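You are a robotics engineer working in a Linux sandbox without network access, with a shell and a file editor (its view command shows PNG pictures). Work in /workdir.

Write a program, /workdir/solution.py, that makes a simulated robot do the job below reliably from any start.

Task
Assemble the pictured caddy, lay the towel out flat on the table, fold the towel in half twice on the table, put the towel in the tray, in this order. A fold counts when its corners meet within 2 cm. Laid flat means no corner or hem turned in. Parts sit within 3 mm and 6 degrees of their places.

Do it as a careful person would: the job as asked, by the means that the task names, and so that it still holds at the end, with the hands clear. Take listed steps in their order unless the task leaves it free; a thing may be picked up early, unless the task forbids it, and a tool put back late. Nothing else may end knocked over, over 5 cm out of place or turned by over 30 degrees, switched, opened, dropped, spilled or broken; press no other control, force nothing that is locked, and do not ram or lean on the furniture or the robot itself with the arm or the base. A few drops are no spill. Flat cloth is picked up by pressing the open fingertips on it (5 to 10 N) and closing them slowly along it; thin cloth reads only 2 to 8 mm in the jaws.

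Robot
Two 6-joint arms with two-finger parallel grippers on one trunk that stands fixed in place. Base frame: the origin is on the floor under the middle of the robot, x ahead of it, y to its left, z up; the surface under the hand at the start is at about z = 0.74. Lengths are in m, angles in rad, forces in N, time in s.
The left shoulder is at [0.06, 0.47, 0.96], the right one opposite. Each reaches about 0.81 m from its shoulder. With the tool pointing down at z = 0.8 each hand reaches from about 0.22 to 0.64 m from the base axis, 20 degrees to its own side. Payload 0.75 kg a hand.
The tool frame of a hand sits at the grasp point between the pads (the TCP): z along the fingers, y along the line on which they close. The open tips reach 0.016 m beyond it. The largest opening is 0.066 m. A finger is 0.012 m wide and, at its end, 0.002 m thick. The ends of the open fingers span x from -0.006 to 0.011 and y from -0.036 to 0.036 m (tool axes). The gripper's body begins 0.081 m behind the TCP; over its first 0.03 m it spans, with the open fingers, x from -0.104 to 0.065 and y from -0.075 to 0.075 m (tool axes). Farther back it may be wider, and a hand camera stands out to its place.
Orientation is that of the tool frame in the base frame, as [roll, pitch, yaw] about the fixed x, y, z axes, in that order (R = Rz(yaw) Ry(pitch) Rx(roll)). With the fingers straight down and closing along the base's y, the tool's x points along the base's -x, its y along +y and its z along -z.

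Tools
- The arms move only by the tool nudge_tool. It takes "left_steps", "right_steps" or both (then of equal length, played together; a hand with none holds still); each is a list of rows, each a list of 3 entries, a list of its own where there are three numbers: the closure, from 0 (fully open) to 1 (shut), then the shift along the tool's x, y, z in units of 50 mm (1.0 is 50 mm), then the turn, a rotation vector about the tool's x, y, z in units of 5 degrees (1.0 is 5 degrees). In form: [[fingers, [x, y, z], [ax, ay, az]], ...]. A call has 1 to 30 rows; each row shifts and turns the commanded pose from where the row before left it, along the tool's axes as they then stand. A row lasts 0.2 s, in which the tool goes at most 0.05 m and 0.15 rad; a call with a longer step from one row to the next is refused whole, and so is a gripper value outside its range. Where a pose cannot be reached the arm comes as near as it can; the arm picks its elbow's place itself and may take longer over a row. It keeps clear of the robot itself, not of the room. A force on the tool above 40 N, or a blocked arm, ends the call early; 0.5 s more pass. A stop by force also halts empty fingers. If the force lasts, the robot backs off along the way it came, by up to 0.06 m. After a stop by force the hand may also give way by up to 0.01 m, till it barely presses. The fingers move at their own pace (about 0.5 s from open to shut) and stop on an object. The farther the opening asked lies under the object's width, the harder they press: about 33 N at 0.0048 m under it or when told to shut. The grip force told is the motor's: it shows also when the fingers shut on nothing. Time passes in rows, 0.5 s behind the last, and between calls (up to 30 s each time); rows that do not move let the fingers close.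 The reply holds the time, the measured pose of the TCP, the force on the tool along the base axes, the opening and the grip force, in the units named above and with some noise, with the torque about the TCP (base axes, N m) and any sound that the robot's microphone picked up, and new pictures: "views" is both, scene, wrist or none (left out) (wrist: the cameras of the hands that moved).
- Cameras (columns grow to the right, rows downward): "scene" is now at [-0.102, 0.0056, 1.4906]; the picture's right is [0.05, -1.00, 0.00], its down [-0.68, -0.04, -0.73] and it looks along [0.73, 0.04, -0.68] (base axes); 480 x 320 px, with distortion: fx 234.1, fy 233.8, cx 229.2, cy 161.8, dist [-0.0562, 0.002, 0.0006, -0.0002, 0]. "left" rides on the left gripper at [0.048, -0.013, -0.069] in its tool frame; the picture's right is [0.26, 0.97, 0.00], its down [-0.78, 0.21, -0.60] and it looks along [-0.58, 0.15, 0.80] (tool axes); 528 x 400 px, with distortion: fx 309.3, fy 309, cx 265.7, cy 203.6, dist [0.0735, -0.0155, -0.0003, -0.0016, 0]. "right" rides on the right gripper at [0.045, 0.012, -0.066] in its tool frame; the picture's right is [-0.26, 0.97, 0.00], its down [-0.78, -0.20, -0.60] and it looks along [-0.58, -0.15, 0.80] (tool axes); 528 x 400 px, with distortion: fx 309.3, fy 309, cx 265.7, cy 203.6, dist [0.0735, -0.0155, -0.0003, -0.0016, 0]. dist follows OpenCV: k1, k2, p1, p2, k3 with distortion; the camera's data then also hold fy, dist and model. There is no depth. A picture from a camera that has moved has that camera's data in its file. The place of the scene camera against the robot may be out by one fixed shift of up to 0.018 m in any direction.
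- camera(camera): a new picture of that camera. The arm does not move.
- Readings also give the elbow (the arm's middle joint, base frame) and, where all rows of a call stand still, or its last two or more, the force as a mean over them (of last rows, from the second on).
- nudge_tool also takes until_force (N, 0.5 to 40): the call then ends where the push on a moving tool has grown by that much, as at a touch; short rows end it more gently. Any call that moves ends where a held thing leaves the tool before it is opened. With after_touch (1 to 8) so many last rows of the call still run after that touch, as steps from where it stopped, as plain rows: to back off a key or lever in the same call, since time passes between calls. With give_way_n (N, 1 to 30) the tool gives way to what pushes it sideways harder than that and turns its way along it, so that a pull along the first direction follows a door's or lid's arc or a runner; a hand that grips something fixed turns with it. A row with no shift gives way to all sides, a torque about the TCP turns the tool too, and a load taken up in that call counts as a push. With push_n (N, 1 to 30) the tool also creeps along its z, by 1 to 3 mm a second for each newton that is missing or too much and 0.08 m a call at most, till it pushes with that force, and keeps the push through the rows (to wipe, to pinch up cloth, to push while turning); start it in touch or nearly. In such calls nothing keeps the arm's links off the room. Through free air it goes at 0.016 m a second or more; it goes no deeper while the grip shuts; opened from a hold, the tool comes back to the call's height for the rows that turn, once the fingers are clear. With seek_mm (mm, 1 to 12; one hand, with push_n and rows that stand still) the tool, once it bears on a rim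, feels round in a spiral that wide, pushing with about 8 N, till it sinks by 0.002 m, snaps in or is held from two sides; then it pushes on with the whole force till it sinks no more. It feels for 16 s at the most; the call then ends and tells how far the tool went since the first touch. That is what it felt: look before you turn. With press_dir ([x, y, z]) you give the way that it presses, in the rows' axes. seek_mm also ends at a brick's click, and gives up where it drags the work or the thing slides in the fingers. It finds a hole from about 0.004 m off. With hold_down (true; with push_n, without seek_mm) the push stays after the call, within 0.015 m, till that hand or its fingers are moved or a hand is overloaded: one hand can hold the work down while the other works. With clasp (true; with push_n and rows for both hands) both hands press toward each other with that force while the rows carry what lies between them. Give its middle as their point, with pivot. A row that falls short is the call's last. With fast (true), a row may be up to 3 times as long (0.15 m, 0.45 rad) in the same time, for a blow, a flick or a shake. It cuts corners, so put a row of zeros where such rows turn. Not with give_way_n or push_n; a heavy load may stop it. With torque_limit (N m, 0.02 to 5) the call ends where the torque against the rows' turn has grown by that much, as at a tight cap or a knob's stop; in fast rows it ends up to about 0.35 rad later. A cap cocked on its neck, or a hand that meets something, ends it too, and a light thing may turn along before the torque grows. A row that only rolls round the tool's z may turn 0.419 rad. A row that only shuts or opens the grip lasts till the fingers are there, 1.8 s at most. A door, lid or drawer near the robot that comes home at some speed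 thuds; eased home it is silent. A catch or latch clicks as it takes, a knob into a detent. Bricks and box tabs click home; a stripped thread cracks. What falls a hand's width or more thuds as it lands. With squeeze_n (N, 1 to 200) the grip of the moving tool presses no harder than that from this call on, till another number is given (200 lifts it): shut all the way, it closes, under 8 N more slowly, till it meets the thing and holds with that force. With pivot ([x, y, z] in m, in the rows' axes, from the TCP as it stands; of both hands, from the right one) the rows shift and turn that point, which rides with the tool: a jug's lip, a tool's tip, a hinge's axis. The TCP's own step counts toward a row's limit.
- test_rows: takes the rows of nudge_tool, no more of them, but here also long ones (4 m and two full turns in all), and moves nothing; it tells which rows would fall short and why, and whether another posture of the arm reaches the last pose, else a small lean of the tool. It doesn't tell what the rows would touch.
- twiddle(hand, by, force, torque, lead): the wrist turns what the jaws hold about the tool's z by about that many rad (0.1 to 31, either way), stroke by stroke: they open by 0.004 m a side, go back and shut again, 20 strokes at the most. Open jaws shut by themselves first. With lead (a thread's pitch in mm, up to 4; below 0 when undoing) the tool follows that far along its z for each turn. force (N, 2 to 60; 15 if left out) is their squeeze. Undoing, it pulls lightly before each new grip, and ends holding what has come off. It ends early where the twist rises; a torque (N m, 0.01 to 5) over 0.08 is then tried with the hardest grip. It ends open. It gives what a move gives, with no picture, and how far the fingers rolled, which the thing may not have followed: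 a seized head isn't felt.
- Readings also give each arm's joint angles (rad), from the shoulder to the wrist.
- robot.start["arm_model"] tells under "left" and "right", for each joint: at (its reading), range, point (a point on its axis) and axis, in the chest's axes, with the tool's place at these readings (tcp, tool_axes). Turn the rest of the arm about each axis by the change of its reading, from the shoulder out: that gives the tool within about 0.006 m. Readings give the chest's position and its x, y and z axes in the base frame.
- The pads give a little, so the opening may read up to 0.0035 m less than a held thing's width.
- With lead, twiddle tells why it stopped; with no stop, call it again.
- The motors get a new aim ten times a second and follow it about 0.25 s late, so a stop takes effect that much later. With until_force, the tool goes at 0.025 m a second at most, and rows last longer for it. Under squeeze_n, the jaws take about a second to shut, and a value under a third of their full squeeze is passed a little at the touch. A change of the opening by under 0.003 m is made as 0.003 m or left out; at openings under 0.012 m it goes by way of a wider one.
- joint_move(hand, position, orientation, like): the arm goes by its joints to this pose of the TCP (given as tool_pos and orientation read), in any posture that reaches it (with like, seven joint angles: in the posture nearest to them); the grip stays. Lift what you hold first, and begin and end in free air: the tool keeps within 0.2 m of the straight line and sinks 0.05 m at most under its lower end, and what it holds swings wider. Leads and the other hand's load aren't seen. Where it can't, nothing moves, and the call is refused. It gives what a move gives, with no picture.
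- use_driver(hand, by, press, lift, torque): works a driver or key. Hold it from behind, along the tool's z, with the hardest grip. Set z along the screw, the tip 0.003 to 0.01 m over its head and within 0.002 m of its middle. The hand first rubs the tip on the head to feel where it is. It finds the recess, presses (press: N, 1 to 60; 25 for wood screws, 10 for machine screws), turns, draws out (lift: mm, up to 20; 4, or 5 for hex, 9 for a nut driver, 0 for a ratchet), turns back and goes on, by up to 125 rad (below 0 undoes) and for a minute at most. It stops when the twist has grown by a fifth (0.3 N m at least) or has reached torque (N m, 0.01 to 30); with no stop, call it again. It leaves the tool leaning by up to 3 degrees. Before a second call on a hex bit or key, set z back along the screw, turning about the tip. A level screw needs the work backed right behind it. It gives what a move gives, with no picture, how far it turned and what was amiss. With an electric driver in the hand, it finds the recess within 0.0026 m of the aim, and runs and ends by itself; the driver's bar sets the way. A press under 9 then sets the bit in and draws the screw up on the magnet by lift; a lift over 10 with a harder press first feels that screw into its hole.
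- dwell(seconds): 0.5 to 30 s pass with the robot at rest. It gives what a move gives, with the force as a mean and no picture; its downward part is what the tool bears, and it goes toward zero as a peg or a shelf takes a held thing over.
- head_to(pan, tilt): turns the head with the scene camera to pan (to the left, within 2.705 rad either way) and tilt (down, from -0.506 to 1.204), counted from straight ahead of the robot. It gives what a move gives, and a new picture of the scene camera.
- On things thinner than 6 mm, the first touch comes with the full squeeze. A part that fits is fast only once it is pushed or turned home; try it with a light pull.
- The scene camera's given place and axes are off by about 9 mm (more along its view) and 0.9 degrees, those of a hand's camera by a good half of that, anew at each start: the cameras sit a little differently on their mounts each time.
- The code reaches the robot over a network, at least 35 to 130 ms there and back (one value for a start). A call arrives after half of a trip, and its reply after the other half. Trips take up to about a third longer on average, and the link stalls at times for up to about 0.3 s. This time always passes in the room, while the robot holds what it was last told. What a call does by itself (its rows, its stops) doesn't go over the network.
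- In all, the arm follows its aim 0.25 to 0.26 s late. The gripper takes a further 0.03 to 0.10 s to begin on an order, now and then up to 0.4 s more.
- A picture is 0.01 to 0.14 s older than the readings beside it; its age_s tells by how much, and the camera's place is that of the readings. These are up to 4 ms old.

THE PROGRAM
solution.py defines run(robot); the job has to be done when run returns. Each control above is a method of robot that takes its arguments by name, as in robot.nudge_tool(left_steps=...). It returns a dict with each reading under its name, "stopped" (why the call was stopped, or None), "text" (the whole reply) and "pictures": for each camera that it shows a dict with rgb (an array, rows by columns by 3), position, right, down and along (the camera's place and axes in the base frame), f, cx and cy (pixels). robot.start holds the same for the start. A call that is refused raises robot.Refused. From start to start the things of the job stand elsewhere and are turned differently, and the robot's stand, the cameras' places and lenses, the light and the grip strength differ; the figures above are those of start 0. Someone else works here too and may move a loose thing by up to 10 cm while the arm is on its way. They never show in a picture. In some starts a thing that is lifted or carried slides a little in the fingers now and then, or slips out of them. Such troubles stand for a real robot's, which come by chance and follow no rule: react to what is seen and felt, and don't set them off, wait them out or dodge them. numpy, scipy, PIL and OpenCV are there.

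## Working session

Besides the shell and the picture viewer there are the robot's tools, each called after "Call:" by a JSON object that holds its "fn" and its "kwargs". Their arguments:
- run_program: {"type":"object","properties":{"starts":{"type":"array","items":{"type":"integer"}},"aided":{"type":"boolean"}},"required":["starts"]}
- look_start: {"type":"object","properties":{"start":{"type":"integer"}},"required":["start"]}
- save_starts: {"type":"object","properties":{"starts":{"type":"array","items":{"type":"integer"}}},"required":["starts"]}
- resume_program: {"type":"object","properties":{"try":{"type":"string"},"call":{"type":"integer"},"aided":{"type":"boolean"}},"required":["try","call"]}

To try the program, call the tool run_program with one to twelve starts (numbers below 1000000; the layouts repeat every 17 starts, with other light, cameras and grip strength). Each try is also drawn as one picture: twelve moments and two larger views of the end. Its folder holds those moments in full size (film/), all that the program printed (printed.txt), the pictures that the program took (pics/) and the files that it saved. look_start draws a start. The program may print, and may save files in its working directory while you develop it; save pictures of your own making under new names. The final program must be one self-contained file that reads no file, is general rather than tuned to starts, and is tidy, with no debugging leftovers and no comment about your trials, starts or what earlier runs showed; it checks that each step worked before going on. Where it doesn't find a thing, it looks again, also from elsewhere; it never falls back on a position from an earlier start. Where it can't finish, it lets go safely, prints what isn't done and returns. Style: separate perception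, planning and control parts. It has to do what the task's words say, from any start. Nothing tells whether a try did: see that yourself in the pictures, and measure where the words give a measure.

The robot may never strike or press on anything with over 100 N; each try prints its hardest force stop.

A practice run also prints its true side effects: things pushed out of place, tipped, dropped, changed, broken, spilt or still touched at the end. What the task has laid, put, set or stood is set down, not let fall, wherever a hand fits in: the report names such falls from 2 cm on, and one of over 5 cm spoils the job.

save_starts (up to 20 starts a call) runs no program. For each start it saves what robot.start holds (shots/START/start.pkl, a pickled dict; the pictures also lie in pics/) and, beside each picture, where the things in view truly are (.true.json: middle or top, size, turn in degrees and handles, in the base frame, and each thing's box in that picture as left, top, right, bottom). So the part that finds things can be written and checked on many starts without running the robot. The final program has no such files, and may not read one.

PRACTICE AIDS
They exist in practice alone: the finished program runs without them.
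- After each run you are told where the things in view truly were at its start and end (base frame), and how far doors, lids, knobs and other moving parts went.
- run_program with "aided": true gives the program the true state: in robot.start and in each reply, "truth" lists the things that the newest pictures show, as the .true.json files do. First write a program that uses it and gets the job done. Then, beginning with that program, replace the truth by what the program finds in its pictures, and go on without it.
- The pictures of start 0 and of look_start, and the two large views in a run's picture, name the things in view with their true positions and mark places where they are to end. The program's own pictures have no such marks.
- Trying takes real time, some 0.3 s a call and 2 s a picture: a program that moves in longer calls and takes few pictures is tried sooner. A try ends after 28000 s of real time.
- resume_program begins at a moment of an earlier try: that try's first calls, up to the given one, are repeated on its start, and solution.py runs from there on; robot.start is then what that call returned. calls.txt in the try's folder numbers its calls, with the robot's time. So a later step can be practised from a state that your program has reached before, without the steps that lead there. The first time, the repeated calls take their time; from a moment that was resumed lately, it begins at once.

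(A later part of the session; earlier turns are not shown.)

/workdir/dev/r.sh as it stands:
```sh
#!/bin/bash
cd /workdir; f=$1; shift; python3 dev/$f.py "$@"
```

```bash
cd /workdir && cat src/54_towel.py
```

```text
# ======================================================================================
# The task: the towel
# ======================================================================================

ATTEMPT_TIME = 900.0  # about how long it takes to lay the towel flat, fold it and put it away
FLIPS = 3      # how often it is turned over for the sake of a corner's tip
CREEP = 1.09   # how much farther than the cloth the fingers go that slide it
HANG = 0.31    # how far the towel hangs down from a long hem
PACKET_YAW = 0.25  # how the folded towel is turned for both hands to draw it into the tray

# The yaws of the left and the right hand on a side, by the way that their cameras face. A hand is
# slimmer on its camera's side: it can lean farther that way, and come nearer to the other hand.
OUTWARD, RIGHTWARD = (-np.pi / 2, np.pi / 2), (np.pi / 2, np.pi / 2)

# How a side is taken: the bites in the order in which they are tried, the way that the cameras face,
# how far from its ends the left and the right hand take it, and how far they lean away from each other.
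Grip = collections.namedtuple("Grip", "bites facing insets leans")
HEM_GRIP = Grip((WIDE_BITE, WIDE_BITE, SMALL_BITE, PLEAT), OUTWARD, (0.03, 0.03), (0, 0))
SHEET_GRIP = Grip((SMALL_BITE, WIDE_BITE, WIDE_BITE), OUTWARD, (0.016, 0.016), (0, 0))
STRIP_GRIP = Grip(TWO_EDGES, RIGHTWARD, (0.015, 0.028), (0, 0.55))
PACKET_GRIP = Grip(TWO_FOLDS, RIGHTWARD, (0.03, 0.02), (0, 0.55))


class TowelHands:
    """The ways in which the two hands look at the towel, take it, carry it and let it go."""

    def __init__(self, place):
        self.place, self.rig = place, place.rig
        self.arms = self.left, self.right = place.rig.left, place.rig.right
        self.lane = Lane(place.near_edge, place.left_edge, place.tray)
        self.grip = HEM_GRIP

    @property
    def span(self):
        return length(self.left.tips - self.right.tips)

    def outline(self):
        return Outline([self.rig.look()], self.lane.chart, self.place)

    def survey(self):
        """Takes the arms out of the way and looks at the towel and the tray."""
        self.place.rest(*self.arms)
        view = self.rig.look()
        self.place.follow_tray(view)
        self.lane = Lane(self.place.near_edge, self.place.left_edge, self.place.tray)
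        return Outline([view], self.lane.chart, self.place)

    def close_up(self, view, place):
        return Outline([view], Chart(place - 0.12, place + 0.12, 0.001), self.place)

    def look_closely(self, poses):
        """Outlines that some hands see from just behind their poses."""
        motions = [arm.plan().swing(backed_off(arm.model, tool, 0.12), 0.25, opening=OPENING) for arm, tool in poses.items()]
        return [self.close_up(view, fingertips(tool)) for view, tool in zip(self.rig.play(*motions, look=True), poses.values())]

    def look_down(self, arm, place, height):
        """A hand's view of a place on the table."""
        joints = viewing(arm.model, arm.camera.pose(), point(place, TABLE), arm.joints, height)
        return self.rig.play(arm.plan().swing(joints, 0.25, opening=OPENING), look=True)[0]

    def edge_pinch(self, arm, outline, lines, swerve, bite, **limits):
        """The pose for a bite at the cloth's edge, about along one of some lines: (cost, place on
        the cloth, heading into it)."""
        options = []
        for cost, inner, inward in lines:
            for more, way in swerves(inward, swerve):
                fingers = outline.border(inner, way) + np.outer([bite.outer, bite.outer + bite.opening], heading(way)[:2])
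                if self.place.bare(fingers, 0.018).all():
                    options.append((cost + more, fingers.mean(0), way))
        return pinch_pose(arm.model, options, TABLE + 0.0007, bite.tilt, bite.sweep, **limits)

    def side_pinch(self, arm, outline, corners, bite, far=False):
        """The pose for a bite at this arm's end of the near or far side, between its left and its right corner."""
        index, yaw, grip = self.arms.index(arm), bearing(corners[0] - corners[1]) - np.pi / 2, self.grip
        inner = corners[index] + 0.017 * heading(yaw + np.pi * far)[:2] + grip.insets[index] * unit(corners[1 - index] - corners[index])
        return self.edge_pinch(arm, outline, [(0, inner, yaw + np.pi * far)], 0.6, bite,
                               like=yaw + grip.facing[index], least_lean=grip.leans[index] or -0.75)

    def slide_corner(self, arm, corner):
        """Slides the near corner that an arm cannot take toward a place where it can."""
        ahead, across = self.lane.local(corner)
        widest, inward = (self.lane.width - 0.035, -0.035) if arm is self.left else (max(across - 0.03, 0.0), 0.035)
        shift = np.clip([np.clip(ahead, 0.045, 0.07) - ahead, np.clip(across, 0.0, widest) - across], -0.07, 0.07)
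        path = [self.lane.at(*([ahead + 0.035, across + inward] + share * shift), 0.003) for share in np.linspace(0, 1, 5)]
        drag(self.rig, {self.left: path}, {self.left: pointing_down(-0.6)})

    def take_near_side(self, outline, grip):
        """Takes the near side of the towel, once both its corners lie where they can be taken."""
        self.grip = grip
        for _ in range(4):
            corners = Hem(outline, self.lane.yaw).corners
            awkward = [(arm, corner) for arm, corner in zip(self.arms, corners) if self.lane.local(corner)[0] < 0.014
                       or corner[0] < 0.272 or not feasible(self.side_pinch, arm, outline, corners, grip.bites[0])]
            if not awkward:
                return self.take_side(outline, corners)
            self.slide_corner(*awkward[0])
            outline = self.survey()
        raise Failure("the towel's near side did not come within reach")

    def take_side(self, outline, corners, far=False):
        """Pinches up a side of the towel at both its corners. Returns where the corners lay, and
        how long a flap each hand has taken."""
        outlines, yaw = dict.fromkeys(self.arms, outline), bearing(corners[0] - corners[1]) - np.pi / 2
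        corners, flaps, outward = corners.copy(), np.zeros(2), yaw if far else yaw + np.pi
        for bite in self.grip.bites:
            arms = [arm for arm in self.arms if not arm.holds]
            close_ups = self.look_closely({arm: self.side_pinch(arm, outlines[arm], corners, bite, far) for arm in arms})
            for index, close_up in zip(map(self.arms.index, arms), close_ups):
                flaps[index] = bite.flap
                if close_up.shows(corners[index]):
                    outlines[self.arms[index]] = close_up
                    corners[index] = close_up.corner(corners[index], outward, yaw + np.pi * (0.5 - index))
            pinch(self.rig, {arm: self.side_pinch(arm, outlines[arm], corners, bite, far) for arm in arms}, bite)
            missed = [arm for arm in arms if arm.width < bite.thinnest or bite.sweep and left_out(arm.look(), outward, self.place)]
            if not missed:
                return corners, flaps
            smooth_out(self.rig, missed, heading(outward)) if any(arm.holds for arm in missed) else release(self.rig, missed)
        raise Failure("a side of the towel could not be pinched up")

    def along(self, stations, middle, span):
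        """Places for both hands at stations (ahead, height) of the lane."""
        return [[self.lane.at(ahead, middle + side * span / 2, height) for side in (1, -1)] for ahead, height in stations]

    def landing(self, pair):
        """The rotations with which the hands set a side down on a pair of places, with level fingertips."""
        yaws, rotations = bearing(pair[0] - pair[1]) - np.pi / 2 + np.array(self.grip.facing), {}
        for arm, place, yaw, lean in zip(self.arms, pair, yaws, self.grip.leans):
            ways = [(cost, place, way) for cost, way in swerves(yaw + np.pi / 2, 0.7)]
            rotations[arm] = pinch_pose(arm.model, ways, place[2], like=yaw, least_lean=lean or -0.75)[:3, :3]
        return rotations

    def carry_both(self, pairs, speed=0.15, given=None, **options):
        """Carries a side of the towel through pairs of places for the left and the right hand. The
        hands' rotations at some of them may be given, by their index."""
        routes, rotations = dict(zip(self.arms, zip(*pairs))), {}
        for arm, facing, lean in zip(self.arms, self.grip.facing, self.grip.leans):
            yaws = [bearing(a - b) - np.pi / 2 + facing for a, b in pairs]
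            rotations[arm] = [pointing_down(yaw, lean, yaw) for yaw in yaws]
            for index, both in (given or {}).items():
                rotations[arm][index] = both[arm]
        return carry(self.rig, routes, speed, rotations, **options)

    def set_down(self, pairs, speed, outward):
        """Carries a side of the towel down to the last pair of places and leaves it there."""
        self.carry_both(pairs, speed, {-1: self.landing(pairs[-1])})
        smooth_out(self.rig, self.arms, outward)

    def leaning(self, pair):
        """The rotations with which the hands reach a pair of places."""
        yaw = bearing(pair[0] - pair[1]) - np.pi / 2
        return {arm: arm.model.tool(arm.plan().reach(place, pointing_down(yaw + facing)))[:3, :3]
                for arm, place, facing in zip(self.arms, pair, self.grip.facing)}

    def farthest(self, across, height):
        """How far ahead in the lane the right hand gets."""
        rotation = pointing_down(self.lane.yaw + np.pi / 2)
        return next((ahead for ahead in np.arange(0.34, 0.1, -0.005)
                     if at_ease(self.right.model, self.lane.at(ahead, across, height), rotation)), 0.1)

    def lay_down(self, arm):
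        """Trails what hangs from one hand onto the lane, so that its tail lies near the robot."""
        stations = ((0.07, 0.2, 0.47), (0.36, 0.26, 0.03)) if arm is self.left else ((0.06, 0.03, 0.55), (0.08, 0.09, 0.05))
        carry(self.rig, {arm: [point(arm.tips, TABLE + stations[0][2])] + [self.lane.at(*station) for station in stations]})
        release(self.rig, [arm], OPENING)

    def withdraw(self, arms):
        """Opens some hands where they are and takes them away."""
        for arm in arms:
            with contextlib.suppress(Failure):
                release(self.rig, [arm], OPENING)
        with contextlib.suppress(Failure):
            self.place.rest(*arms)

    def let_go(self):
        """Lowers whatever the hands hold onto the free table and takes them away."""
        aloft = [arm for arm in self.arms if arm.holds and arm.tips[2] > TABLE + 0.05]
        self.withdraw([arm for arm in self.arms if arm not in aloft and (arm.opening < OPENING or arm.tips[2] < TABLE + 0.1)])
        with contextlib.suppress(Failure):
            if len(aloft) == 2:
                self.carry_both(self.along([(0.08, 0.36), (0.2, 0.04)], min(self.span / 2 + 0.02, 0.22), min(self.span, 0.4)))
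            elif aloft:
                self.lay_down(aloft[0])
        self.withdraw([arm for arm in aloft if arm.opening < OPENING])


class Spreading(TowelHands):
    """Takes the towel from a heap to lying flat, with a long hem near the robot."""

    def __init__(self, place):
        super().__init__(place)
        self.gentle = True  # whether tips are taken by a flank, which spares them a crease but is less sure

    def tip_pinch(self, arm, tip, outline, bite=SMALL_BITE):
        """The pose for a bite at a tip. Of its flanks, the one that leads to what the other hand holds is the better."""
        if not self.gentle:
            return self.edge_pinch(arm, outline, [(0, tip.inside(0.024), tip.inward)], 1.5, bite)
        other, lines = self.arms[1 - self.arms.index(arm)], []
        for flank in tip.flanks:
            inward = bearing(flank) + np.pi / 2 * np.sign(wrap(tip.inward - bearing(flank)))
            cost = -other.holds * flank @ unit(other.tips[:2] - tip.place)
            lines.append((cost, tip.place + 0.04 * flank + 0.017 * heading(inward)[:2], inward))
        return self.edge_pinch(arm, outline, lines, 0.6, bite)

    def take_tip(self, arm, tip, outline):
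        """Pinches up a tip of the towel."""
        for bite in (WIDE_BITE if self.gentle else SMALL_BITE, WIDE_BITE, WIDE_BITE, PLEAT):
            outline, = self.look_closely({arm: self.tip_pinch(arm, tip, outline)})
            tip = outline.tip_toward(tip.inward + np.pi, tip.place, 0.05)
            pinch(self.rig, {arm: self.tip_pinch(arm, tip, outline, bite)}, bite)
            if arm.holds:
                return
        raise Failure("a tip of the towel could not be pinched up")

    def fetch(self, outline):
        """Pinches the towel up wherever a hand gets at it, and lays it down in the lane."""
        places = outline.chart.xy[shrunk(outline.mask, 9)][::20]
        places = places[self.place.bare(places, 0.04) | self.place.in_tray(places, 0.04)]
        for arm in self.arms:
            for place in sorted(places, key=lambda place: length(place - arm.model.shoulder[:2, 3]))[:12]:
                ways = [(0, place, way) for way in (0, np.pi / 2)]
                if feasible(pinch_pose, arm.model, ways, level := TABLE + 0.001 + 0.004 * self.place.in_tray(place)):
                    tool = pinch_pose(arm.model, ways, level)
                    self.rig.play(arm.plan().goto(shifted(tool, 0.04 * UP)))
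                    pinch(self.rig, {arm: tool}, PLEAT)
                    return self.lay_down(arm)
        raise Failure("the towel is out of reach")

    def free_corner(self, outline):
        """The tip that looks most like a corner of the towel, and the outline that shows it. If
        the towel is spread out, its near corners are the ones to trust."""
        middle, views = point(outline.contour.mean(0), TABLE), [self.rig.look()]
        with contextlib.suppress(Failure):
            views += self.place.survey(self.left, [middle], middle + [-0.1, -0.05, 0.36], middle + [0.03, 0.08, 0.42], 2)
        outline, spread = Outline(views, self.lane.chart, self.place), outline.area > 0.55 * TOWEL_LENGTH * TOWEL_WIDTH
        tips = sorted(outline.tips(0.04, 2.6), key=lambda tip: abs(tip.angle - np.pi / 2) + 150 * tip.roughness
                      - 15 * length(tip.place - middle[:2]) + 6 * spread * tip.place[0])
        for tip in tips:
            if feasible(self.tip_pinch, self.left, tip, outline):
                return tip, outline
        raise Failure("the towel shows no tip to take it by")

    def trail(self, start, run):
        """Hangs the towel from the left hand and trails it over the table from a place. Returns its
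        tail and the outline that shows it."""
        arm, way = self.left, heading(0.25)
        rotation = pointing_down(bearing(way) - np.pi / 2)
        carry(self.rig, {arm: [arm.tips + 0.12 * UP]}, 0.2, {arm: [arm.tool[:3, :3]]})
        self.rig.play(arm.plan().swing(arm.plan().reach(self.lane.at(0.1, 0.2, 0.58), rotation), 0.25).wait(2))
        carry(self.rig, {arm: [start + 0.58 * UP]}, 0.12, {arm: [rotation]})
< truncated lines 250-380 >
...self.survey().distance_from(np.array(corners)) < 0.022, all(flat)

    def next_move(self, outline, moves, anew):
        """What to do with a towel that is not flat. A fling smooths all but the hem that is held, so a
        faulty near hem is first turned away from the robot. That also turns the towel over, and so
        brings up a corner's tip that lies under it."""
        hem, turns = Hem(outline, self.lane.yaw), moves.count("turn")
        spread = outline.area > (0.33 if hem.neat else 0.45) * TOWEL_LENGTH * TOWEL_WIDTH and 0.36 < hem.length < 0.51
        if anew or not spread or len(moves) >= 7 or not hem.fair and turns >= (2 if hem.length < 0.42 else 3):
            return "open"
        if moves[-1:] in (["open"], ["turn"]):
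            return "fling" if hem.neat or hem.fair and turns else "turn"
        return "fling" if hem.neat and moves[-1:] != ["iron"] and moves[-2:] != ["fling"] * 2 else "turn"

    def make_move(self, move, outline):
        if move == "open":
            self.take_diagonal(*self.free_corner(outline))
            self.take_long_hem()
            self.gentle = False
            return self.turn_hem_in(self.hang(False))
        taut = Hem(outline, self.lane.yaw).neat
        self.take_near_side(outline, HEM_GRIP)
        (self.fling_flat if move == "fling" else self.turn_hem_in)(self.hang(taut))

    def lay_flat(self, anew):
        """Works on the towel till it lies flat; returns its outline."""
        moves, mishaps, flips = [], 0, 0
        while self.place.time_left > 0.4 * ATTEMPT_TIME:
            try:
                outline = self.survey()
                if outline.area > 0.96 * TOWEL_LENGTH * TOWEL_WIDTH and Sheet(outline).measures(TOWEL_LENGTH, TOWEL_WIDTH, 0.038):
                    hems, corners = self.iron_corners(Sheet(outline))
                    outline, flips = self.survey(), flips + 1
                    if hems and (corners or flips > FLIPS) or self.place.time_left < ATTEMPT_TIME:
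                        return outline
                    anew, moves = flips % 8 == 0, moves[-2:] if corners else ["iron"]
                if mishaps % 4 == 3 or self.place.in_tray(outline.contour).mean() > 0.3:
                    self.fetch(outline)
                else:
                    move = self.next_move(outline, moves, anew or mishaps > 1)
                    anew, moves = False, (moves if move != "open" else []) + [move]
                    self.make_move(move, outline)
                mishaps = 0
            except TROUBLES as trouble:
                report(trouble)
                self.let_go()
                self.gentle, mishaps = False, mishaps + 1
        raise Failure("the towel could not be laid flat")


class Folding(TowelHands):
    """Folds the flat towel twice and puts it in the tray."""

    def fold(self, outline, half, grip, level):
        """Lays the near side on the far one. Lifting the near side first draws the far one to where
        the right hand reaches it."""
        corners, flaps = self.take_near_side(outline, grip)
        tips, width = np.array([arm.tips[:2] for arm in self.arms]), length(corners[0] - corners[1])
        insets = (tips - corners) @ unit(corners[0] - corners[1])
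        middle, span = self.lane.local(tips.mean(0))[1], self.span - 0.002
        far = min(0.035 + half, self.farthest(middle - span / 2 + 0.01, 0.007))
        hands, lift = far - half - 0.02, 1.45 * half - max(flaps.mean(), 0.018)
        ends, ahead = np.array(self.along([(far, 0)], middle - insets.mean(), width)[0])[:, :2], heading(self.lane.yaw)[:2]
        self.carry_both(self.along([(hands, 0.4 * lift)], middle, span))
        for _ in range(4):
            self.carry_both(self.along([(hands, lift), (hands, half - 0.04), (far - 0.12, 0.075)], middle, span))
            views, lack = self.carry_both(self.along([(far - 0.085, 0.04)], middle, span), 0.12, look=True), 0.01
            with contextlib.suppress(Failure):
                ends = self.far_ends(views, ends)
                lack = next((lack for lack in np.arange(0, 0.05, 0.005) if feasible(self.fold_end, ends - lack * ahead, insets, flaps, level)), 0.05)
            if lack == 0:
                pairs = self.fold_end(ends, insets, flaps, level)
                return self.set_down(pairs, 0.1, unit(np.cross(pairs[-1][0] - pairs[-1][1], UP)))
            ends, lift = ends - lack * ahead, lift + lack + 0.02
            far = self.lane.local(ends.mean(0))[0]
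        raise Failure("the towel's far side did not come within reach")

    def far_ends(self, views, guesses):
        """The ends of the towel's far side, from what the hands see ahead of them."""
        outlines = []
        for view, arm in zip(views, self.arms):
            with contextlib.suppress(Failure):
                outlines.append(Outline([view], Chart(arm.tips + [0.025, -0.16, 0], arm.tips + [0.17, 0.16, 0], 0.001), self.place))
        return far_corners(outlines, guesses, self.lane.yaw)

    def fold_end(self, ends, insets, flaps, level):
        """The last pairs of places of a fold. Fails if they, or the wipe after it, are out of reach."""
        across = unit(ends[0] - ends[1])
        ahead = np.array([across[1], -across[0]])
        goals = ends + np.outer(insets, across) - np.outer(flaps, ahead)
        pairs = [[point(goal - back * ahead, level + height) for goal in goals] for back, height in ((0.025, 0.025), (0.0, 0.005))]
        for way in (0.6 * WIPE, 0.0):
            self.landing(np.add(pairs[-1], point(way * ahead, 0)))
        return pairs

    def fold_sheet(self, sheet):
        self.fold(sheet.outline, TOWEL_WIDTH / 2, SHEET_GRIP, TABLE + 0.002)

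    def fold_strip(self, sheet):
        self.fold(sheet.outline, TOWEL_LENGTH / 2, STRIP_GRIP, TABLE + 0.005)

    def turn_round(self, spots, goal, angle, rotations, parting=0.0):
        """Turns the towel on the table by an angle, with the hands pressed on two spots of it. The
        right hand goes straight to its goal; the left one keeps the cloth taut by parting from it."""
        start, shares = point(spots[1], TABLE), np.linspace(0, 1, 6 + round(12 * abs(angle)))
        rights = [start + share * (goal - start) + 0.004 * UP for share in shares]
        levers = [(1 + share * parting) * rot_z(share * angle) @ point(spots[0] - spots[1], 0) for share in shares]
        drag(self.rig, {self.left: np.add(rights, levers), self.right: rights}, dict(zip(self.arms, rotations)))

    def turn_strip(self, sheet):
        """Turns the once folded towel lengthwise. It ends as far ahead as the left hand can take
        its far end, and as far left as the right hand can fold it."""
        border = next((across for across in np.arange(0.16, 0.0, -0.01) if self.farthest(across + 0.04, 0.007) > 0.255), 0.0)
        rotation = pointing_down(-0.6)
        for _ in range(3):
            spots = sheet.corners.mean(0) + np.array([[0.155, 0.025], [-0.19, -0.035]]) @ rot_z(-sheet.axis)[:2, :2]
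            angle = CREEP * (self.lane.yaw - sheet.axis)
            for ahead in np.arange(0.09, 0.04, -0.005):
                goal = self.lane.at(ahead, border + 0.047)
                if at_ease(self.left.model, goal + rot_z(angle) @ point(spots[0] - spots[1], 0), rotation, 0.59):
                    break
            self.turn_round(spots, goal, angle, (rotation, pointing_down(1.3)))
            sheet = Sheet(self.survey())
            near = np.array([self.lane.local(corner) for corner in sheet.corners[:2]])
            if sheet.outline.area < 0.42 * TOWEL_LENGTH * TOWEL_WIDTH:
                raise Failure("the folded towel has crumpled")
            if abs(sheet.axis - self.lane.yaw) < 0.11 and near[:, 0].min() > 0.016 and abs(near[1, 1] - border) < 0.03:
                break
        return sheet

    def packet_place(self):
        """The farthest place to the left at which the right hand can take the twice folded towel by its right side."""
        yaw = self.lane.yaw + PACKET_YAW
        for across in np.arange(0.4, 0.1, -0.01):
            middle = self.lane.at(max(0.145, 0.41 - self.lane.frame[0, 3]), across)
            ways = [(cost, middle + rot_z(yaw) @ [-0.085, -0.055, 0], way) for cost, way in swerves(yaw + np.pi / 2, 0.3)]
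            if feasible(pinch_pose, self.right.model, ways, TABLE, TWO_FOLDS[0].tilt, TWO_FOLDS[0].sweep, yaw):
                break
        return middle

    def turn_packet(self, sheet):
        """Turns the twice folded towel till the side that the first fold has closed lies toward the tray."""
        yaw, goal = sheet.axis + np.pi, self.packet_place()
        for _ in range(4):
            middle, angle = sheet.corners.mean(0), self.lane.yaw + PACKET_YAW - yaw
            if abs(angle) < 0.15 and length(goal[:2] - middle) < 0.02:
                break
            way, strokes = 0.65 - 0.6 * angle, 2 if angle < -1.9 else 1
            lever, angle = heading(way) * 0.055 / max(abs(np.sin(way - sheet.axis)), 0.625), angle / strokes
            end = goal if strokes == 1 else self.lane.at(0.15, max(self.lane.local(middle)[1], 0.115))
            self.turn_round([middle + lever[:2], middle - lever[:2]], end - rot_z(CREEP * angle) @ lever, CREEP * angle,
                            (pointing_down(1.3, -0.25, 1.3), pointing_down(1.3, 0.55, 1.3)), 0.06)
            sheet = Sheet(self.survey())
            yaw += angle + wrap(sheet.axis - yaw - angle, np.pi)
        return sheet

    def move_tray(self, goal, tolerance):
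        """Slides the tray to a pose. The right hand grips its right wall in line with its middle."""
        for _ in range(2):
            tray, yaw = self.place.tray, bearing(goal[:3, 0])
            shift = own_places(tray, goal[:3, 3])
            if length(shift) < tolerance and abs(tray.yaw - yaw) < 10 * tolerance:
                return
            wall = [np.clip(-0.12 * np.tan(np.pi / 2 - bearing(shift)), -0.06, 0.06), 0.0015 - TRAY_SIZE[1] / 2, 0.016]
            start, rotation = apply(tray.pose(), wall), pointing_down(tray.yaw)
            above = self.right.plan().reach(start + 0.16 * UP, rotation)
            self.rig.play(self.right.plan().swing(above, 0.25, opening=0.028).carry(start + 0.03 * UP, 4, rotation).carry(start, 3, rotation))
            self.rig.grip([self.right], 0.0, 2)
            with contextlib.suppress(Failure):
                if self.right.holds:
                    carry(self.rig, {self.right: [apply(goal, wall)]}, 0.08, {self.right: [pointing_down(yaw)]})
                    self.place.tray = Body(TRAY, goal)
            self.rig.grip([self.right], 0.02, 1)
            shift_hands(self.rig, [self.right], 0.16 * UP)
            self.survey()

    def beside(self, sheet):
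        """The pose for the tray just right of the folded towel."""
        middle, rotation = sheet.corners.mean(0), rot_z(sheet.axis)
        distance = ((middle - sheet.outline.contour) @ rotation[:2, 1]).max() + 0.03 + TRAY_SIZE[1] / 2
        return pose(rotation, point(middle, TABLE) - [0, distance / np.cos(sheet.axis), 0])

    def put_in_tray(self, sheet):
        """Takes the folded towel by its closed side and draws it over the tray's left wall."""
        self.grip = PACKET_GRIP
        self.take_side(sheet.outline, sheet.corners[[2, 1]], far=True)
        tray = self.place.tray.pose()
        start = apply(inverse(tray), (self.left.tips + self.right.tips) / 2)
        offsets = np.outer([1, -1], [self.span / 2 - 0.001, 0, 0])

        def pair(across, height):
            return apply(tray, offsets + [np.interp(across, [0.03, start[1]], [-0.005, start[0]]), across, height])

        last = next((across for across in np.arange(-0.05, 0.0, 0.005)
                     if at_ease(self.left.model, pair(across, 0.016)[0], pointing_down(PACKET_YAW), 0.597)), 0.0)
        stations = (start[1] - 0.005, 0.03), (0.125, 0.05), (0.08, 0.05), (0.02, 0.03), (last, 0.016)
        self.carry_both([pair(*station) for station in stations], 0.06)
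        release(self.rig, self.arms, 0.016)

    def advance(self, sheet, step, across, ahead):
        """Makes a step till the towel lies with a new size, as long as it keeps its old one otherwise.
        What hangs over the table's edge doesn't show."""
        for _ in range(3):
            try:
                step(sheet)
            except TROUBLES as trouble:
                report(trouble)
                self.let_go()
            before, sheet = sheet, Sheet(self.survey())
            overhangs = min(self.lane.local(corner)[0] for corner in sheet.corners) < 0.01
            if any(sheet.measures(across, ahead - hidden) for hidden in (0.0, 0.03 * overhangs)):
                return sheet
            if not sheet.measures(*before.sides[:2], 0.04):
                break
        raise Failure("the towel does not lie as it should")

    def fold_twice(self, outline):
        """Returns the sheet of the folded towel."""
        long, short = TOWEL_LENGTH, TOWEL_WIDTH / 2
        sheet = self.turn_strip(self.advance(Sheet(outline), self.fold_sheet, long, short))
        return self.advance(sheet, self.fold_strip, short, long / 2)

    def lies_neatly(self, arm, outline):
        """Whether the layers of the twice folded towel lie on each other: if not, it is the larger for it."""
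        middle = outline.contour.mean(0)
        excess = checked_extent(self.look_down(arm, middle, 0.42), middle) - [TOWEL_WIDTH / 2, TOWEL_LENGTH / 2]
        self.place.rest(arm)
        return (excess < 0.022).all()

    def return_tray(self, home):
        for _ in range(3):
            try:
                self.survey()
                return self.move_tray(home, 0.025)
            except TROUBLES as trouble:
                report(trouble)
                self.withdraw(self.arms)

    def stow(self, sheet):
        """Puts the folded towel in the tray, which is slid nearer for that, and back again. While there
        is time to start over, only a neatly folded towel will do."""
        sheet = self.turn_packet(sheet)
        if not self.lies_neatly(self.left, sheet.outline) and self.place.time_left > ATTEMPT_TIME:
            raise Failure("the corners of the folded towel do not meet")
        home = self.place.tray.pose()
        for _ in range(2):
            try:
                self.move_tray(self.beside(sheet), 0.012)
                self.put_in_tray(Sheet(self.survey()))
                break
            except TROUBLES as trouble:
                report(trouble)
                self.withdraw(self.arms)
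            if not (sheet := Sheet(self.survey())).measures(TOWEL_WIDTH / 2, TOWEL_LENGTH / 2) or self.place.in_tray(sheet.corners).any():
                break
        self.return_tray(home)
        outline = self.survey()
        if not self.place.in_tray(outline.contour, -0.005).all():
            raise Failure("the towel does not lie in the tray")
        if not self.lies_neatly(self.right, outline):
            raise Failure("the corners of the towel in the tray do not meet")
```

```bash
cd /workdir && sed -n 245,385p src/54_towel.py
```

```text
        arm, way = self.left, heading(0.25)
        rotation = pointing_down(bearing(way) - np.pi / 2)
        carry(self.rig, {arm: [arm.tips + 0.12 * UP]}, 0.2, {arm: [arm.tool[:3, :3]]})
        self.rig.play(arm.plan().swing(arm.plan().reach(self.lane.at(0.1, 0.2, 0.58), rotation), 0.25).wait(2))
        carry(self.rig, {arm: [start + 0.58 * UP]}, 0.12, {arm: [rotation]})
        stations = np.array([(0.04, 0.54), (0.19, 0.42), (run, 0.35)]) - [0, 0.025 * self.gentle]
        carry(self.rig, {arm: [start + ahead * way + height * UP for ahead, height in stations]})
        outline = self.outline()
        return outline.tip_toward(bearing(-way)), outline

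    def take_tail(self):
        """Takes the tail of the towel with the right hand, unless it hangs too short for the left
        hand to hold a corner. Tells whether it did."""
        across, run = 0.05, 0.34
        for _ in range(4):
            tail, outline = self.trail(self.lane.at(0.01, across), run)
            if length(tail.place - self.left.tips[:2]) < run - 0.12:
                return False
            with contextlib.suppress(Failure):
                self.take_tip(self.right, tail, outline)
                return True
            if self.right.tips[2] < TABLE + 0.2:
                self.withdraw([self.right])
            miss = np.clip([0.07, 0.06] - self.lane.local(tail.place), -0.04, 0.06)
            run, across = run + miss[0], across + miss[1]
        raise Failure("the towel's tail did not come within reach")

    def take_diagonal(self, tip, outline):
        """Takes one corner with the left hand and the opposite one with the right. The lowest
        point of a hanging towel is always a corner."""
        for _ in range(3):
            self.take_tip(self.left, tip, outline)
            if self.take_tail():
                return
            self.lay_down(self.left)
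            self.gentle, outline = False, self.survey()
            tip = outline.tip_toward(self.lane.yaw + np.pi)
        raise Failure("no corner of the towel was caught")

    def lay_diagonal(self, middle):
        """Lays the towel down doubled along its diagonal, so that its other two corners lie out as
        peaks. Returns the outline."""
        span, height = 0.47, 0.09
        far = min(0.28, self.farthest(middle - span / 2, height) - 0.03)
        self.carry_both(self.along([(0.12, 0.3), (0.0, 0.31), (0.1, 0.25), (far - 0.07, 0.17), (far, height)], middle, span))
        outline = self.outline()
        lack = 0.035 - self.lane.local(outline.tip_toward(self.lane.yaw + np.pi).place)[0]
        if lack > 0.01:
            self.carry_both(self.along([(far, height + 1.3 * lack), (far, height)], middle, span))
            outline = self.outline()
        return outline

    def upper_peak(self, outline):
        """Of the peaks of the doubled towel, the one that no cloth lies on."""
        hands = self.lane.local((self.left.tips + self.right.tips) / 2)
        sharp = outline.tips(0.07, 2.2)
        blunt = [tip for tip in outline.tips(0.14, 2.3) if all(length(tip.place - other.place) > 0.07 for other in sharp)]
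        peaks = [tip for tip in sharp + blunt if np.cos(tip.inward - self.lane.yaw) > 0.4
                 and self.lane.local(tip.place)[0] < hands[0] - 0.07 and abs(self.lane.local(tip.place)[1] - hands[1]) < 0.21]
        peaks = sorted(sorted(peaks, key=lambda tip: tip.place[0])[:2], key=lambda tip: -tip.place[1])
        if not peaks:
            raise Failure("the towel did not open along its diagonal")
        return peaks[0 if len(peaks) == 1 or uppermost_peak(outline, *peaks) else 1]

    def take_long_hem(self):
        """From the diagonal to a long hem: the hand that is nearer to the upper peak lets go and takes that."""
        self.carry_both([[self.lane.at(0.2, 0.33, 0.4), self.lane.at(0.06, -0.01, 0.26)]], 0.2)
        middle = np.clip(0.25 - self.lane.frame[1, 3], 0.15, 0.2)
        for shift in (0.0, 0.04):
            outline = self.lay_diagonal(middle - shift)
            hem = Hem(outline, self.lane.yaw)
            if hem.length > 0.42 and self.lane.local(hem.corners.mean(0))[0] < 0.13:
                return
            peak = self.upper_peak(outline)
            arm = min(self.arms, key=lambda arm: length(arm.tips[:2] - peak.place))
            if feasible(self.tip_pinch, arm, peak, outline):
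                ahead, across = self.lane.local(arm.tips)
                carry(self.rig, {arm: [self.lane.at(ahead - 0.04, np.clip(across, 0.0, 0.41), 0.03)]})
                release(self.rig, [arm])
                return self.take_tip(arm, peak, outline)
        raise Failure("the towel's upper peak did not come within reach")

    def hang(self, taut):
        """Lifts the towel by the hem that is held. Unless that was taut when it was taken, the hands
        part till it is. Returns the span at which to carry it."""
        span = self.span - 0.003 if taut else min(self.span, 0.38)
        above = self.along([(0.12, HANG + 0.04)], TOWEL_LENGTH / 2, span)[0]
        lifted = [point(arm.tips + 0.3 * (place - arm.tips), TABLE + 0.16) for arm, place in zip(self.arms, above)]
        self.carry_both([lifted, above], 0.2)
        widest = self.lane.at(0.12, TOWEL_LENGTH / 2 - span / 2 + TOWEL_LENGTH - 0.03, HANG + 0.04)
        for _ in range(0 if taut else 3):
            with contextlib.suppress(Stopped):
                carry(self.rig, {self.left: [widest]}, 0.025, {self.left: [self.left.tool[:3, :3]]}, until_force=12)
            if self.left.read("ft_force")[1] < -5 or length(self.left.tips - widest) < 0.01:
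                break
        return max(span, self.span - 0.006)

    def turn_hem_in(self, span):
        """Lays the hanging towel down so that its free hem lies near the robot, and is drawn straight on the way."""
        middle = TOWEL_LENGTH / 2
        far = min(0.26, self.farthest(middle - span / 2, 0.05))
        self.carry_both(self.along([(0.02, HANG + 0.06)], middle, span), 0.2)
        self.carry_both(self.along([(0.025, HANG), (0.13, 0.26), (far, 0.19 + 0.26 - far), (far, 0.05)], middle, span))
        release(self.rig, self.arms)

    def fling_flat(self, span):
        """Swings the hanging towel out, lands its free hem far away and draws it flat toward the robot."""
        middle, height = TOWEL_LENGTH / 2, HANG + 0.03
        end = min(0.325, *(self.farthest(middle - span / 2, height + rise) for rise in (0.03, -0.17)))
        stroke = self.along([(end - 0.23, height), (end - 0.13, height)] + [(end, height + rise) for rise in (0, 0.03, -0.05, -0.17)], middle, span)
        leaning = {0: self.leaning(stroke[1])}
        self.carry_both(stroke[:1], 0.12, leaning)
        self.carry_both(stroke, given=leaning, rows=(4, 1, 1, 1, 1, 1), fast=True)
        near = np.clip(0.315 - self.lane.frame[0, 3], 0.05, 0.07)
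        self.set_down(self.along([(near + 0.025, 0.035), (near, 0.005)], middle, span), 0.17, -heading(self.lane.yaw))

    def iron_corner(self, place, inward):
        """Turns the tip of a corner back out if it is turned in. Returns where the corner is, and whether it then lies flat."""
        way, rotations = heading(inward)[:2], {arm: pointing_down(bearing(place - arm.model.shoulder[:2, 3])) for arm in self.arms}
        for stroked in (False, True):
            place, missing = self.close_up(self.look_down(self.left, place + 0.025 * way, 0.19), place).dog_ear(place, inward)
            ends = (point(place + depth * way, CLOTH) for depth in (0.007, 0.014, 0.021))
            arm, end = next(((arm, end) for end in ends for arm in self.arms if at_ease(arm.model, end, rotations[arm], 0.597)), (None, None))
            if stroked or missing < 0.008 or arm is None:
                return place, missing < 0.008 + 0.003 * stroked
            if arm is self.right:
                self.place.rest(self.left)
            iron(self.rig, arm, point(place + np.clip(0.02 + 2 * missing, 0.045, 0.07) * way, CLOTH), end, rotations[arm])
            self.place.rest(self.right, opening=OPENING)

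    def iron_corners(self, sheet):
        """Looks at each corner from close by. Tells whether no hem is turned in, and whether all corners could be made to lie flat."""
        inwards = unit(np.roll(sheet.corners, 1, 0) - sheet.corners) + unit(np.roll(sheet.corners, -1, 0) - sheet.corners)
        corners, flat = zip(*[self.iron_corner(corner, bearing(inward)) for corner, inward in zip(sheet.corners, inwards)])
        lacks = [TOWEL_LENGTH, TOWEL_WIDTH] * 2 - side_lengths(np.array(corners))
        return lacks.max() < 0.013 and self.survey().distance_from(np.array(corners)) < 0.022, all(flat)

    def next_move(self, outline, moves, anew):
        """What to do with a towel that is not flat. A fling smooths all but the hem that is held, so a
        faulty near hem is first turned away from the robot. That also turns the towel over, and so
        brings up a corner's tip that lies under it."""
```

```bash
cd /workdir && cat src/42_cloth.py src/60_run.py; cat dev/t124.py dev/t125.py
```

```text
# ======================================================================================
# Control: handling cloth
# ======================================================================================

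WIPE = 0.025            # how far the fingers wipe over an edge that they let go of
FRICTION_READING = 4.5  # what the joints' friction adds to the reading of a downward push

# How a pinch at an edge is made: the opening, how far the outer finger stands on the cloth, the tilt that
# lowers that finger, the way that the hand goes as it shuts, the force with which it bears on the table,
# the least that the jaws then read, and how far the edge reaches beyond the fingers once it is laid down.
Bite = collections.namedtuple("Bite", "opening outer tilt sweep force thinnest flap")
SMALL_BITE = Bite(0.03, -0.006, 0.08, 0.0, 7.0, 0.001, 0.011)
WIDE_BITE = Bite(0.038, -0.006, 0.06, 0.0, 7.0, 0.001, 0.017)
PLEAT = Bite(0.04, 0.018, 0.0, 0.0, 7.0, 0.001, 0.035)
TWO_EDGES = (Bite(0.034, -0.006, 0.09, 0.021, 9.0, 0.00195, 0.026), Bite(0.038, -0.006, 0.055, 0.026, 11.0, 0.00195, 0.03),
             Bite(0.043, -0.006, 0.075, 0.028, 12.0, 0.00195, 0.034))
TWO_FOLDS = (Bite(0.04, -0.006, 0.11, 0.023, 8.0, 0.00195, 0.03), Bite(0.044, -0.006, 0.1, 0.027, 10.0, 0.00195, 0.034),
             Bite(0.044, -0.006, 0.075, 0.028, 12.0, 0.00195, 0.034))


def bear(rig, motions, force):
    """Ends the motions of some arms with each bearing on what it stands on with a force."""
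    motions = [motion.wait(1, press=force + 3).wait(1) for motion in motions]
    for _ in range(4):
        rig.play(*motions)
        readings = {motion.arm: motion.arm.read("mean force") for motion in motions}
        missing = {arm: force + FRICTION_READING - push[2] for arm, push in readings.items() if length(push) < 20}
        motions = [arm.plan().wait(1, press=arm.press + 0.7 * lack).wait(1) for arm, lack in missing.items() if lack > 1.5]
        if not motions:
            return


def press_down(rig, poses, opening, force):
    """Sets the fingers of some arms down at their poses."""
    bear(rig, [arm.plan().line(shifted(tool, 0.025 * UP), opening=opening).line(shifted(tool, 0.002 * UP), 0.04)
               for arm, tool in poses.items()], force)


def sweeping(arm, tool, bite, press):
    """A motion that shuts the fingers of a tilted hand so that the higher one stays where it presses
    on the cloth, while the lower one sweeps over the table and turns the edge up against it. The
    hand is sent a little ahead, since the table's friction holds it back."""
    side, step = np.sign(tool[2, 1]), abs(tool[2, 1]) * bite.opening
    arm.opening = width = arm.width
    start, motion = arm.tool, arm.plan().wait(1, press=press)
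    inward, rotation = unit(point(side * tool[:2, 1], 0)), start[:3, :3]
    pivot = apply(start, [0, side * width / 2, FINGER_TIP]) + (bite.sweep - bite.opening / 2) * inward
    for gap in np.linspace(width, 0, int(width / 0.004) + 2)[1:]:
        more = step * (1 / max(gap, bite.opening / SCOOP) - 1 / max(width, bite.opening / SCOOP))
        steeper, same = (pose(each, pivot - each @ [0, side * gap / 2, FINGER_TIP])
                         for each in (turn(more * np.cross(inward, UP)) @ start[:3, :3], rotation))
        motion.line(reached := steeper if usable(arm.model, steeper) else same, rows=1, opening=gap)
        rotation = reached[:3, :3]
    return motion


def pinch(rig, poses, bite):
    """Presses the open fingers of some arms down astride an edge of the cloth, shuts them slowly
    and eases off. Cloth that slides on the fingers meanwhile ends a call, which is then taken up again."""
    press_down(rig, poses, bite.opening, bite.force)
    presses = {arm: arm.press + 0.35 * bite.force for arm in poses}
    for _ in range(4 if bite.sweep else 0):
        with contextlib.suppress(Stopped):
            if sweeps := [sweeping(arm, tool, bite, presses[arm]) for arm, tool in poses.items() if arm.width > 0.012]:
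                rig.play(*sweeps)
            break
    rig.grip(list(poses), 0.0, 1 if bite.sweep else 4)
    lifted = {arm: shifted(arm.tool, 0.012 * UP) for arm in poses}
    for _ in range(2):
        with contextlib.suppress(Stopped):
            return rig.play(*[arm.plan().wait(1, press=0).line(tool, 0.06) for arm, tool in lifted.items()])


def carry(rig, routes, speed=0.15, rotations=None, rows=None, **options):
    """Takes the fingertips of some arms through their routes' places, in step. `rotations` lists
    for an arm the tool's rotation at each place, and `rows` the length of each leg. Fails if cloth
    is lost on the way."""
    motions, holding = [arm.plan() for arm in routes], [arm for arm in routes if arm.holds]
    for leg, places in enumerate(zip(*routes.values())):
        wanted = [rotations[arm][leg] if rotations else pointing_down(upright_yaw(arm.tool)) for arm in routes]
        seconds = max(max(length(place - fingertips(motion.tool)) / speed, motion.turn_to(place, rotation) / 0.7)
                      for motion, place, rotation in zip(motions, places, wanted))
        for motion, place, rotation in zip(motions, places, wanted):
            motion.carry(place, rows[leg] if rows else int(seconds / ROW_TIME) + 1, rotation)
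    views = rig.play(*motions, **options)
    if not all(arm.holds for arm in holding):
        raise Failure("the towel slipped out of the fingers")
    return views


def release(rig, arms, opening=0.03):
    """Opens the fingers and draws them up."""
    rig.grip(arms, opening, 1)
    shift_hands(rig, arms, 0.06 * UP)


def shift_hands(rig, arms, shift, speed=0.15):
    carry(rig, {arm: [arm.tips + shift] for arm in arms}, speed, {arm: [arm.tool[:3, :3]] for arm in arms})


def wiping(arm, way):
    """A motion that wipes by some way just above what the fingers stand on, and leaves it."""
    end, rotation = arm.tips + way + 0.002 * UP, arm.tool[:3, :3]
    return arm.plan().carry(end, 3, rotation).wait(2).carry(end + 0.05 * UP, 2, rotation)


def smooth_out(rig, arms, outward):
    """Lets go of an edge so that the fingers lay down what has stood up between them."""
    rig.grip(arms, 0.012 + max(arm.width for arm in arms), 1)
    motions = [next((wiping(arm, way * outward) for way in (WIPE, 0.018, 0.01) if feasible(wiping, arm, way * outward)),
                    arm.plan().carry(arm.tips + 0.05 * UP, 2, arm.tool[:3, :3])) for arm in arms]
    with contextlib.suppress(Stopped):
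        rig.play(*motions)
    rig.grip(arms, OPENING, 1)


def iron(rig, arm, start, end, rotation):
    """Turns the tip of a corner back out. The shut fingers feel for the cloth at a place behind it,
    pass just above the cloth to where the tip belongs, and press it down there."""
    tool = arm.model.tool(arm.plan().reach(start, rotation))
    rig.play(arm.plan().goto(shifted(tool, 0.04 * UP), opening=0.0))
    press_down(rig, {arm: tool}, 0.0, 3.0)
    level = arm.tips[2]
    motion = arm.plan().wait(1, press=0).carry(arm.tips + 0.004 * UP, 2, rotation).carry(point(end, level + 0.0035), 7, rotation)
    with contextlib.suppress(Stopped):
        bear(rig, [motion.carry(point(end, level), 2, rotation)], 4.0)
    rig.play(arm.plan().wait(1, press=0).carry(point(end, level + 0.06), 3, rotation))


def drag(rig, paths, rotations):
    """Slides cloth over what it lies on, with the shut fingers of some arms pressed on it.
    The paths list a place for each row."""
    starts = {arm: arm.model.tool(arm.plan().reach(path[0], rotations[arm])) for arm, path in paths.items()}
    rig.play(*[arm.plan().goto(shifted(tool, 0.05 * UP), opening=0.0) for arm, tool in starts.items()])
    press_down(rig, starts, 0.0, 4.0)
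    motions = []
    for arm, path in paths.items():
        motion, sunk = arm.plan(), arm.tips[2] - path[0][2]
        for place in path[1:]:
            joints = reaching(arm.model, place + sunk * UP, rotations[arm], motion.steps[-1][0])
            motion.add([motion.steps[-1][0] if joints is None else joints])
        motions.append(motion.wait(1, press=0))
    with contextlib.suppress(Stopped):
        rig.play(*motions)
    release(rig, list(paths), 0.0)
    rig.grip(list(paths), OPENING, 1)
# ======================================================================================
# The whole job
# ======================================================================================

def assemble_caddy(place):
    Assembly(place).assemble()


def put_towel_away(place):
    """Lays the towel flat, folds it and puts it in the tray; starts over if it comes undone."""
    spreading, folding = Spreading(place), Folding(place)
    for attempt in itertools.count():
        outline = spreading.lay_flat(anew=attempt > 0)
        try:
            return folding.stow(folding.fold_twice(outline))
        except TROUBLES as trouble:
            folding.let_go()
            if place.time_left < ATTEMPT_TIME:
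                raise
            report(trouble)


def run(robot):
    place, undone = Workplace(Rig(robot)), []
    try:
        place.calibrate()
    except Failure as failure:
        print("nothing is done:", failure)
        return
    for name, job in (("the caddy", assemble_caddy), ("the towel", put_towel_away)):
        try:
            job(place)
        except TROUBLES as trouble:
            undone.append(f"{name} is not done: {trouble}")
            TowelHands(place).withdraw([place.rig.left, place.rig.right])
    print("; ".join(undone) or "done")
from d import *
import re
ims=[]
for s in sys.argv[2].split(','):
    run=f'{sys.argv[1]}_start{s}'; rig,V,T=load(run); txt=open(f'/workdir/runs/{run}/notes.txt').read()
    a=int(re.search(r'DONE turn_packet # (\d+)',txt)[1]); b=int(re.search(r'TRAY # (\d+)',txt)[1]); c=int(re.search(r'closeup # (\d+) tray',txt)[1])
    pin=[(int(m[1]),m[2]) for m in re.finditer(r'pinch # (\d+) (.)',txt) if a<int(m[1])<b]
    for side in 'lr':
        n=max(n for n,x in pin if x==side); v=max([v for v in V['left' if side=='l' else 'right'] if v.call<=n],key=lambda v:v.call)
        ims.append(flip(crop(v,fingertips(v.tool()),150,1)[0]))
    w=int([m for m in re.findall(r'before wipe # (\d+)',txt) if int(m)<b][-1])
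    for n in (w+1,b):
        v=max([v for v in V['scene'] if v.call<=n],key=lambda v:v.call); C=apply(rig.w.toMine,v.truth['towel']['own_corners']).mean(0)+[.1,-.1,0]
        ims.append(crop(v,C,50,3)[0])
    v=max([v for v in V['right'] if v.call<=c],key=lambda v:v.call); ims.append(flip(bgr(v,.75)))
tile(ims,5)
from d import *
import re
for run in sys.argv[1].split(','):
    rig,V,T=load(run); L=readlog(run); txt=open(f'/workdir/runs/{run}/notes.txt').read()
    a=int(re.search(r'DONE turn_packet # (\d+)',txt)[1]); b=int(re.search(r'TRAY # (\d+)',txt)[1]); last=None; print(run)
    for j in range(a,b+1):
        t=[t for t in L[j][2].get('truth',[]) if t['name']=='towel']; rig.reading.update(L[j][2])
        if t:
            c=np.array(t[0]['own_corners']); 
            if last is None: order=np.argsort(c[:,2])
            c=c[order]; u=(rot_z(-.25)@(c-[0,0,TABLE]).T).T*1e3
            if last is None or abs(u-last).max()>2: print('  ',j,'w',rig.left.width,rig.right.width,'across',u[:,1].round().astype(int).tolist(),'along',(u[:,0]-u[:,0].mean()).round().astype(int).tolist(),'z',u[:,2].round().astype(int).tolist(),'tips',(rot_z(-.25)@rig.right.tips*1e3).round()[1])
            last=u
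```

```bash
cd /workdir && sh dev/r.sh t125 063_start0,063_start21,063_start26,063_start6,063_start14,063_start4 2>&1 | sed 's/, /,/g' | cut -c1-150; for s in 0 21 26 6 14 4; do echo == $s; awk '/DONE turn_packet/{p=1} /^TRAY #/{p=0} p' runs/063_start$s/notes.txt | grep -E 'pinch|left_out|RETRY' | cut -c1-170; done
```

```text
063_start0
   312 w 0.003 0.0658 across [202,204,190,190] along [0,4,-9,5] z [1,2,4,18] tips -593.0
   329 w 0.0074 0.0027 across [203,205,194,189] along [0,4,-7,3] z [1,2,4,16] tips 56.0
   337 w 0.0061 0.0026 across [51,31,-26,-42] along [61,50,-53,-58] z [1,11,5,21] tips -175.0
   339 w 0.0162 0.0165 across [50,31,-37,-57] along [58,47,-51,-54] z [1,11,6,21] tips -175.0
   340 w 0.016 0.0165 across [7,-13,-138,-139] along [-5,-5,-3,13] z [39,28,17,20] tips -596.0
063_start21
   424 w 0.0026 0.0658 across [176,167,173,164] along [11,7,-21,3] z [1,1,7,28] tips -592.0
   441 w 0.0023 0.0057 across [178,169,175,166] along [12,7,-20,1] z [1,1,4,28] tips 47.0
   443 w 0.0023 0.0026 across [179,169,174,165] along [12,8,-21,1] z [1,1,1,28] tips 46.0
   449 w 0.0023 0.0026 across [17,21,-59,-71] along [65,68,-75,-59] z [4,1,5,28] tips -192.0
063_start26
   282 w 0.0062 0.0656 across [205,208,201,204] along [-1,-2,-2,6] z [1,3,4,9] tips -597.0
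   296 w 0.0073 0.0038 across [201,202,198,201] along [0,-2,-2,4] z [1,3,4,9] tips 71.0
   298 w 0.0065 0.0035 across [204,205,200,199] along [1,-1,-1,0] z [1,3,4,9] tips 68.0
   304 w 0.0057 0.0035 across [65,58,-17,-35] along [77,59,-58,-78] z [1,2,5,6] tips -167.0
063_start6
   194 w 0.0021 0.0018 across [202,200,202,202] along [-4,-7,-2,13] z [1,3,6,10] tips -115.0
   210 w 0.0045 0.0075 across [198,195,198,198] along [-3,-7,-2,12] z [1,3,6,11] tips 62.0
   212 w 0.0042 0.0024 across [204,201,205,205] along [-4,-7,-2,12] z [1,4,6,11] tips 60.0
   218 w 0.0039 0.0024 across [14,-19,4,-20] along [24,-28,24,-21] z [44,6,55,21] tips -168.0
   219 w 0.0159 0.0162 across [12,-19,1,-20] along [24,-27,23,-20] z [45,5,54,20] tips -168.0
063_start14
   334 w 0.0658 0.0016 across [172,170,178,110] along [-41,-33,-30,105] z [1,1,1,6] tips -155.0
   350 w 0.0026 0.0036 across [177,174,182,120] along [-42,-35,-33,109] z [1,1,1,7] tips 52.0
   352 w 0.0021 0.0031 across [177,174,182,118] along [-41,-36,-34,111] z [1,1,1,6] tips 51.0
   358 w 0.0021 0.0031 across [-45,-41,-39,-129] along [-38,-33,-32,103] z [5,5,6,11] tips -186.0
063_start4
   422 w 0.002 0.0655 across [170,151,179,162] along [1,-5,11,-7] z [1,1,3,3] tips -594.0
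   441 w 0.0027 0.0034 across [173,154,181,167] along [1,-5,11,-7] z [1,1,4,3] tips 33.0
   447 w 0.0025 0.0034 across [-68,-84,-66,-73] along [4,-5,8,-6] z [5,5,12,6] tips -215.0
== 0
  pinch # 333 l [40, -6] F 8.0 at [519, 178] ax 105 lean 6 w 0.0066 c 1 [-220, 69, 5] []
  pinch # 334 r [40, -6] F 8.0 at [338, 130] ax 113 lean 32 w 0.0026 c 1 [-52, 122, 5] []
  left_out # 335 False
  left_out # 336 False
== 21
  pinch # 445 l [40, -6] F 8.0 at [528, 166] ax 104 lean 9 w 0.0023 c 2 [-221, 63, -5] []
  pinch # 446 r [40, -6] F 8.0 at [343, 119] ax 112 lean 32 w 0.0026 c 1 [-47, 111, 16] []
  left_out # 447 False
  left_out # 448 False
== 26
  pinch # 300 l [40, -6] F 8.0 at [513, 178] ax 102 lean 6 w 0.0065 c 0 [-240, 74, -3] []
  pinch # 301 r [40, -6] F 8.0 at [332, 138] ax 119 lean 32 w 0.0035 c 0 [-60, 121, 1] []
  left_out # 302 False
  left_out # 303 False
== 6
  pinch # 214 l [40, -6] F 8.0 at [523, 179] ax 104 lean 6 w 0.0042 c 0 [-217, 83, -2] []
  pinch # 215 r [40, -6] F 8.0 at [340, 136] ax 121 lean 32 w 0.0024 c 1 [-59, 128, -5] []
  left_out # 216 False
  left_out # 217 False
== 14
  pinch # 354 l [40, -6] F 8.0 at [548, 178] ax 106 lean 13 w 0.0021 c 1 [-87, 48, -6] []
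  pinch # 355 r [40, -6] F 8.0 at [378, 129] ax 123 lean 32 w 0.0031 c 1 [81, 94, -1] []
  left_out # 356 False
  left_out # 357 False
== 4
  pinch # 443 l [40, -6] F 8.0 at [535, 179] ax 111 lean 11 w 0.0027 c 1 [-230, 63, -6] []
  pinch # 444 r [40, -6] F 8.0 at [368, 116] ax 111 lean 35 w 0.0034 c 2 [-78, 105, -10] []
  left_out # 445 False
  left_out # 446 False
```

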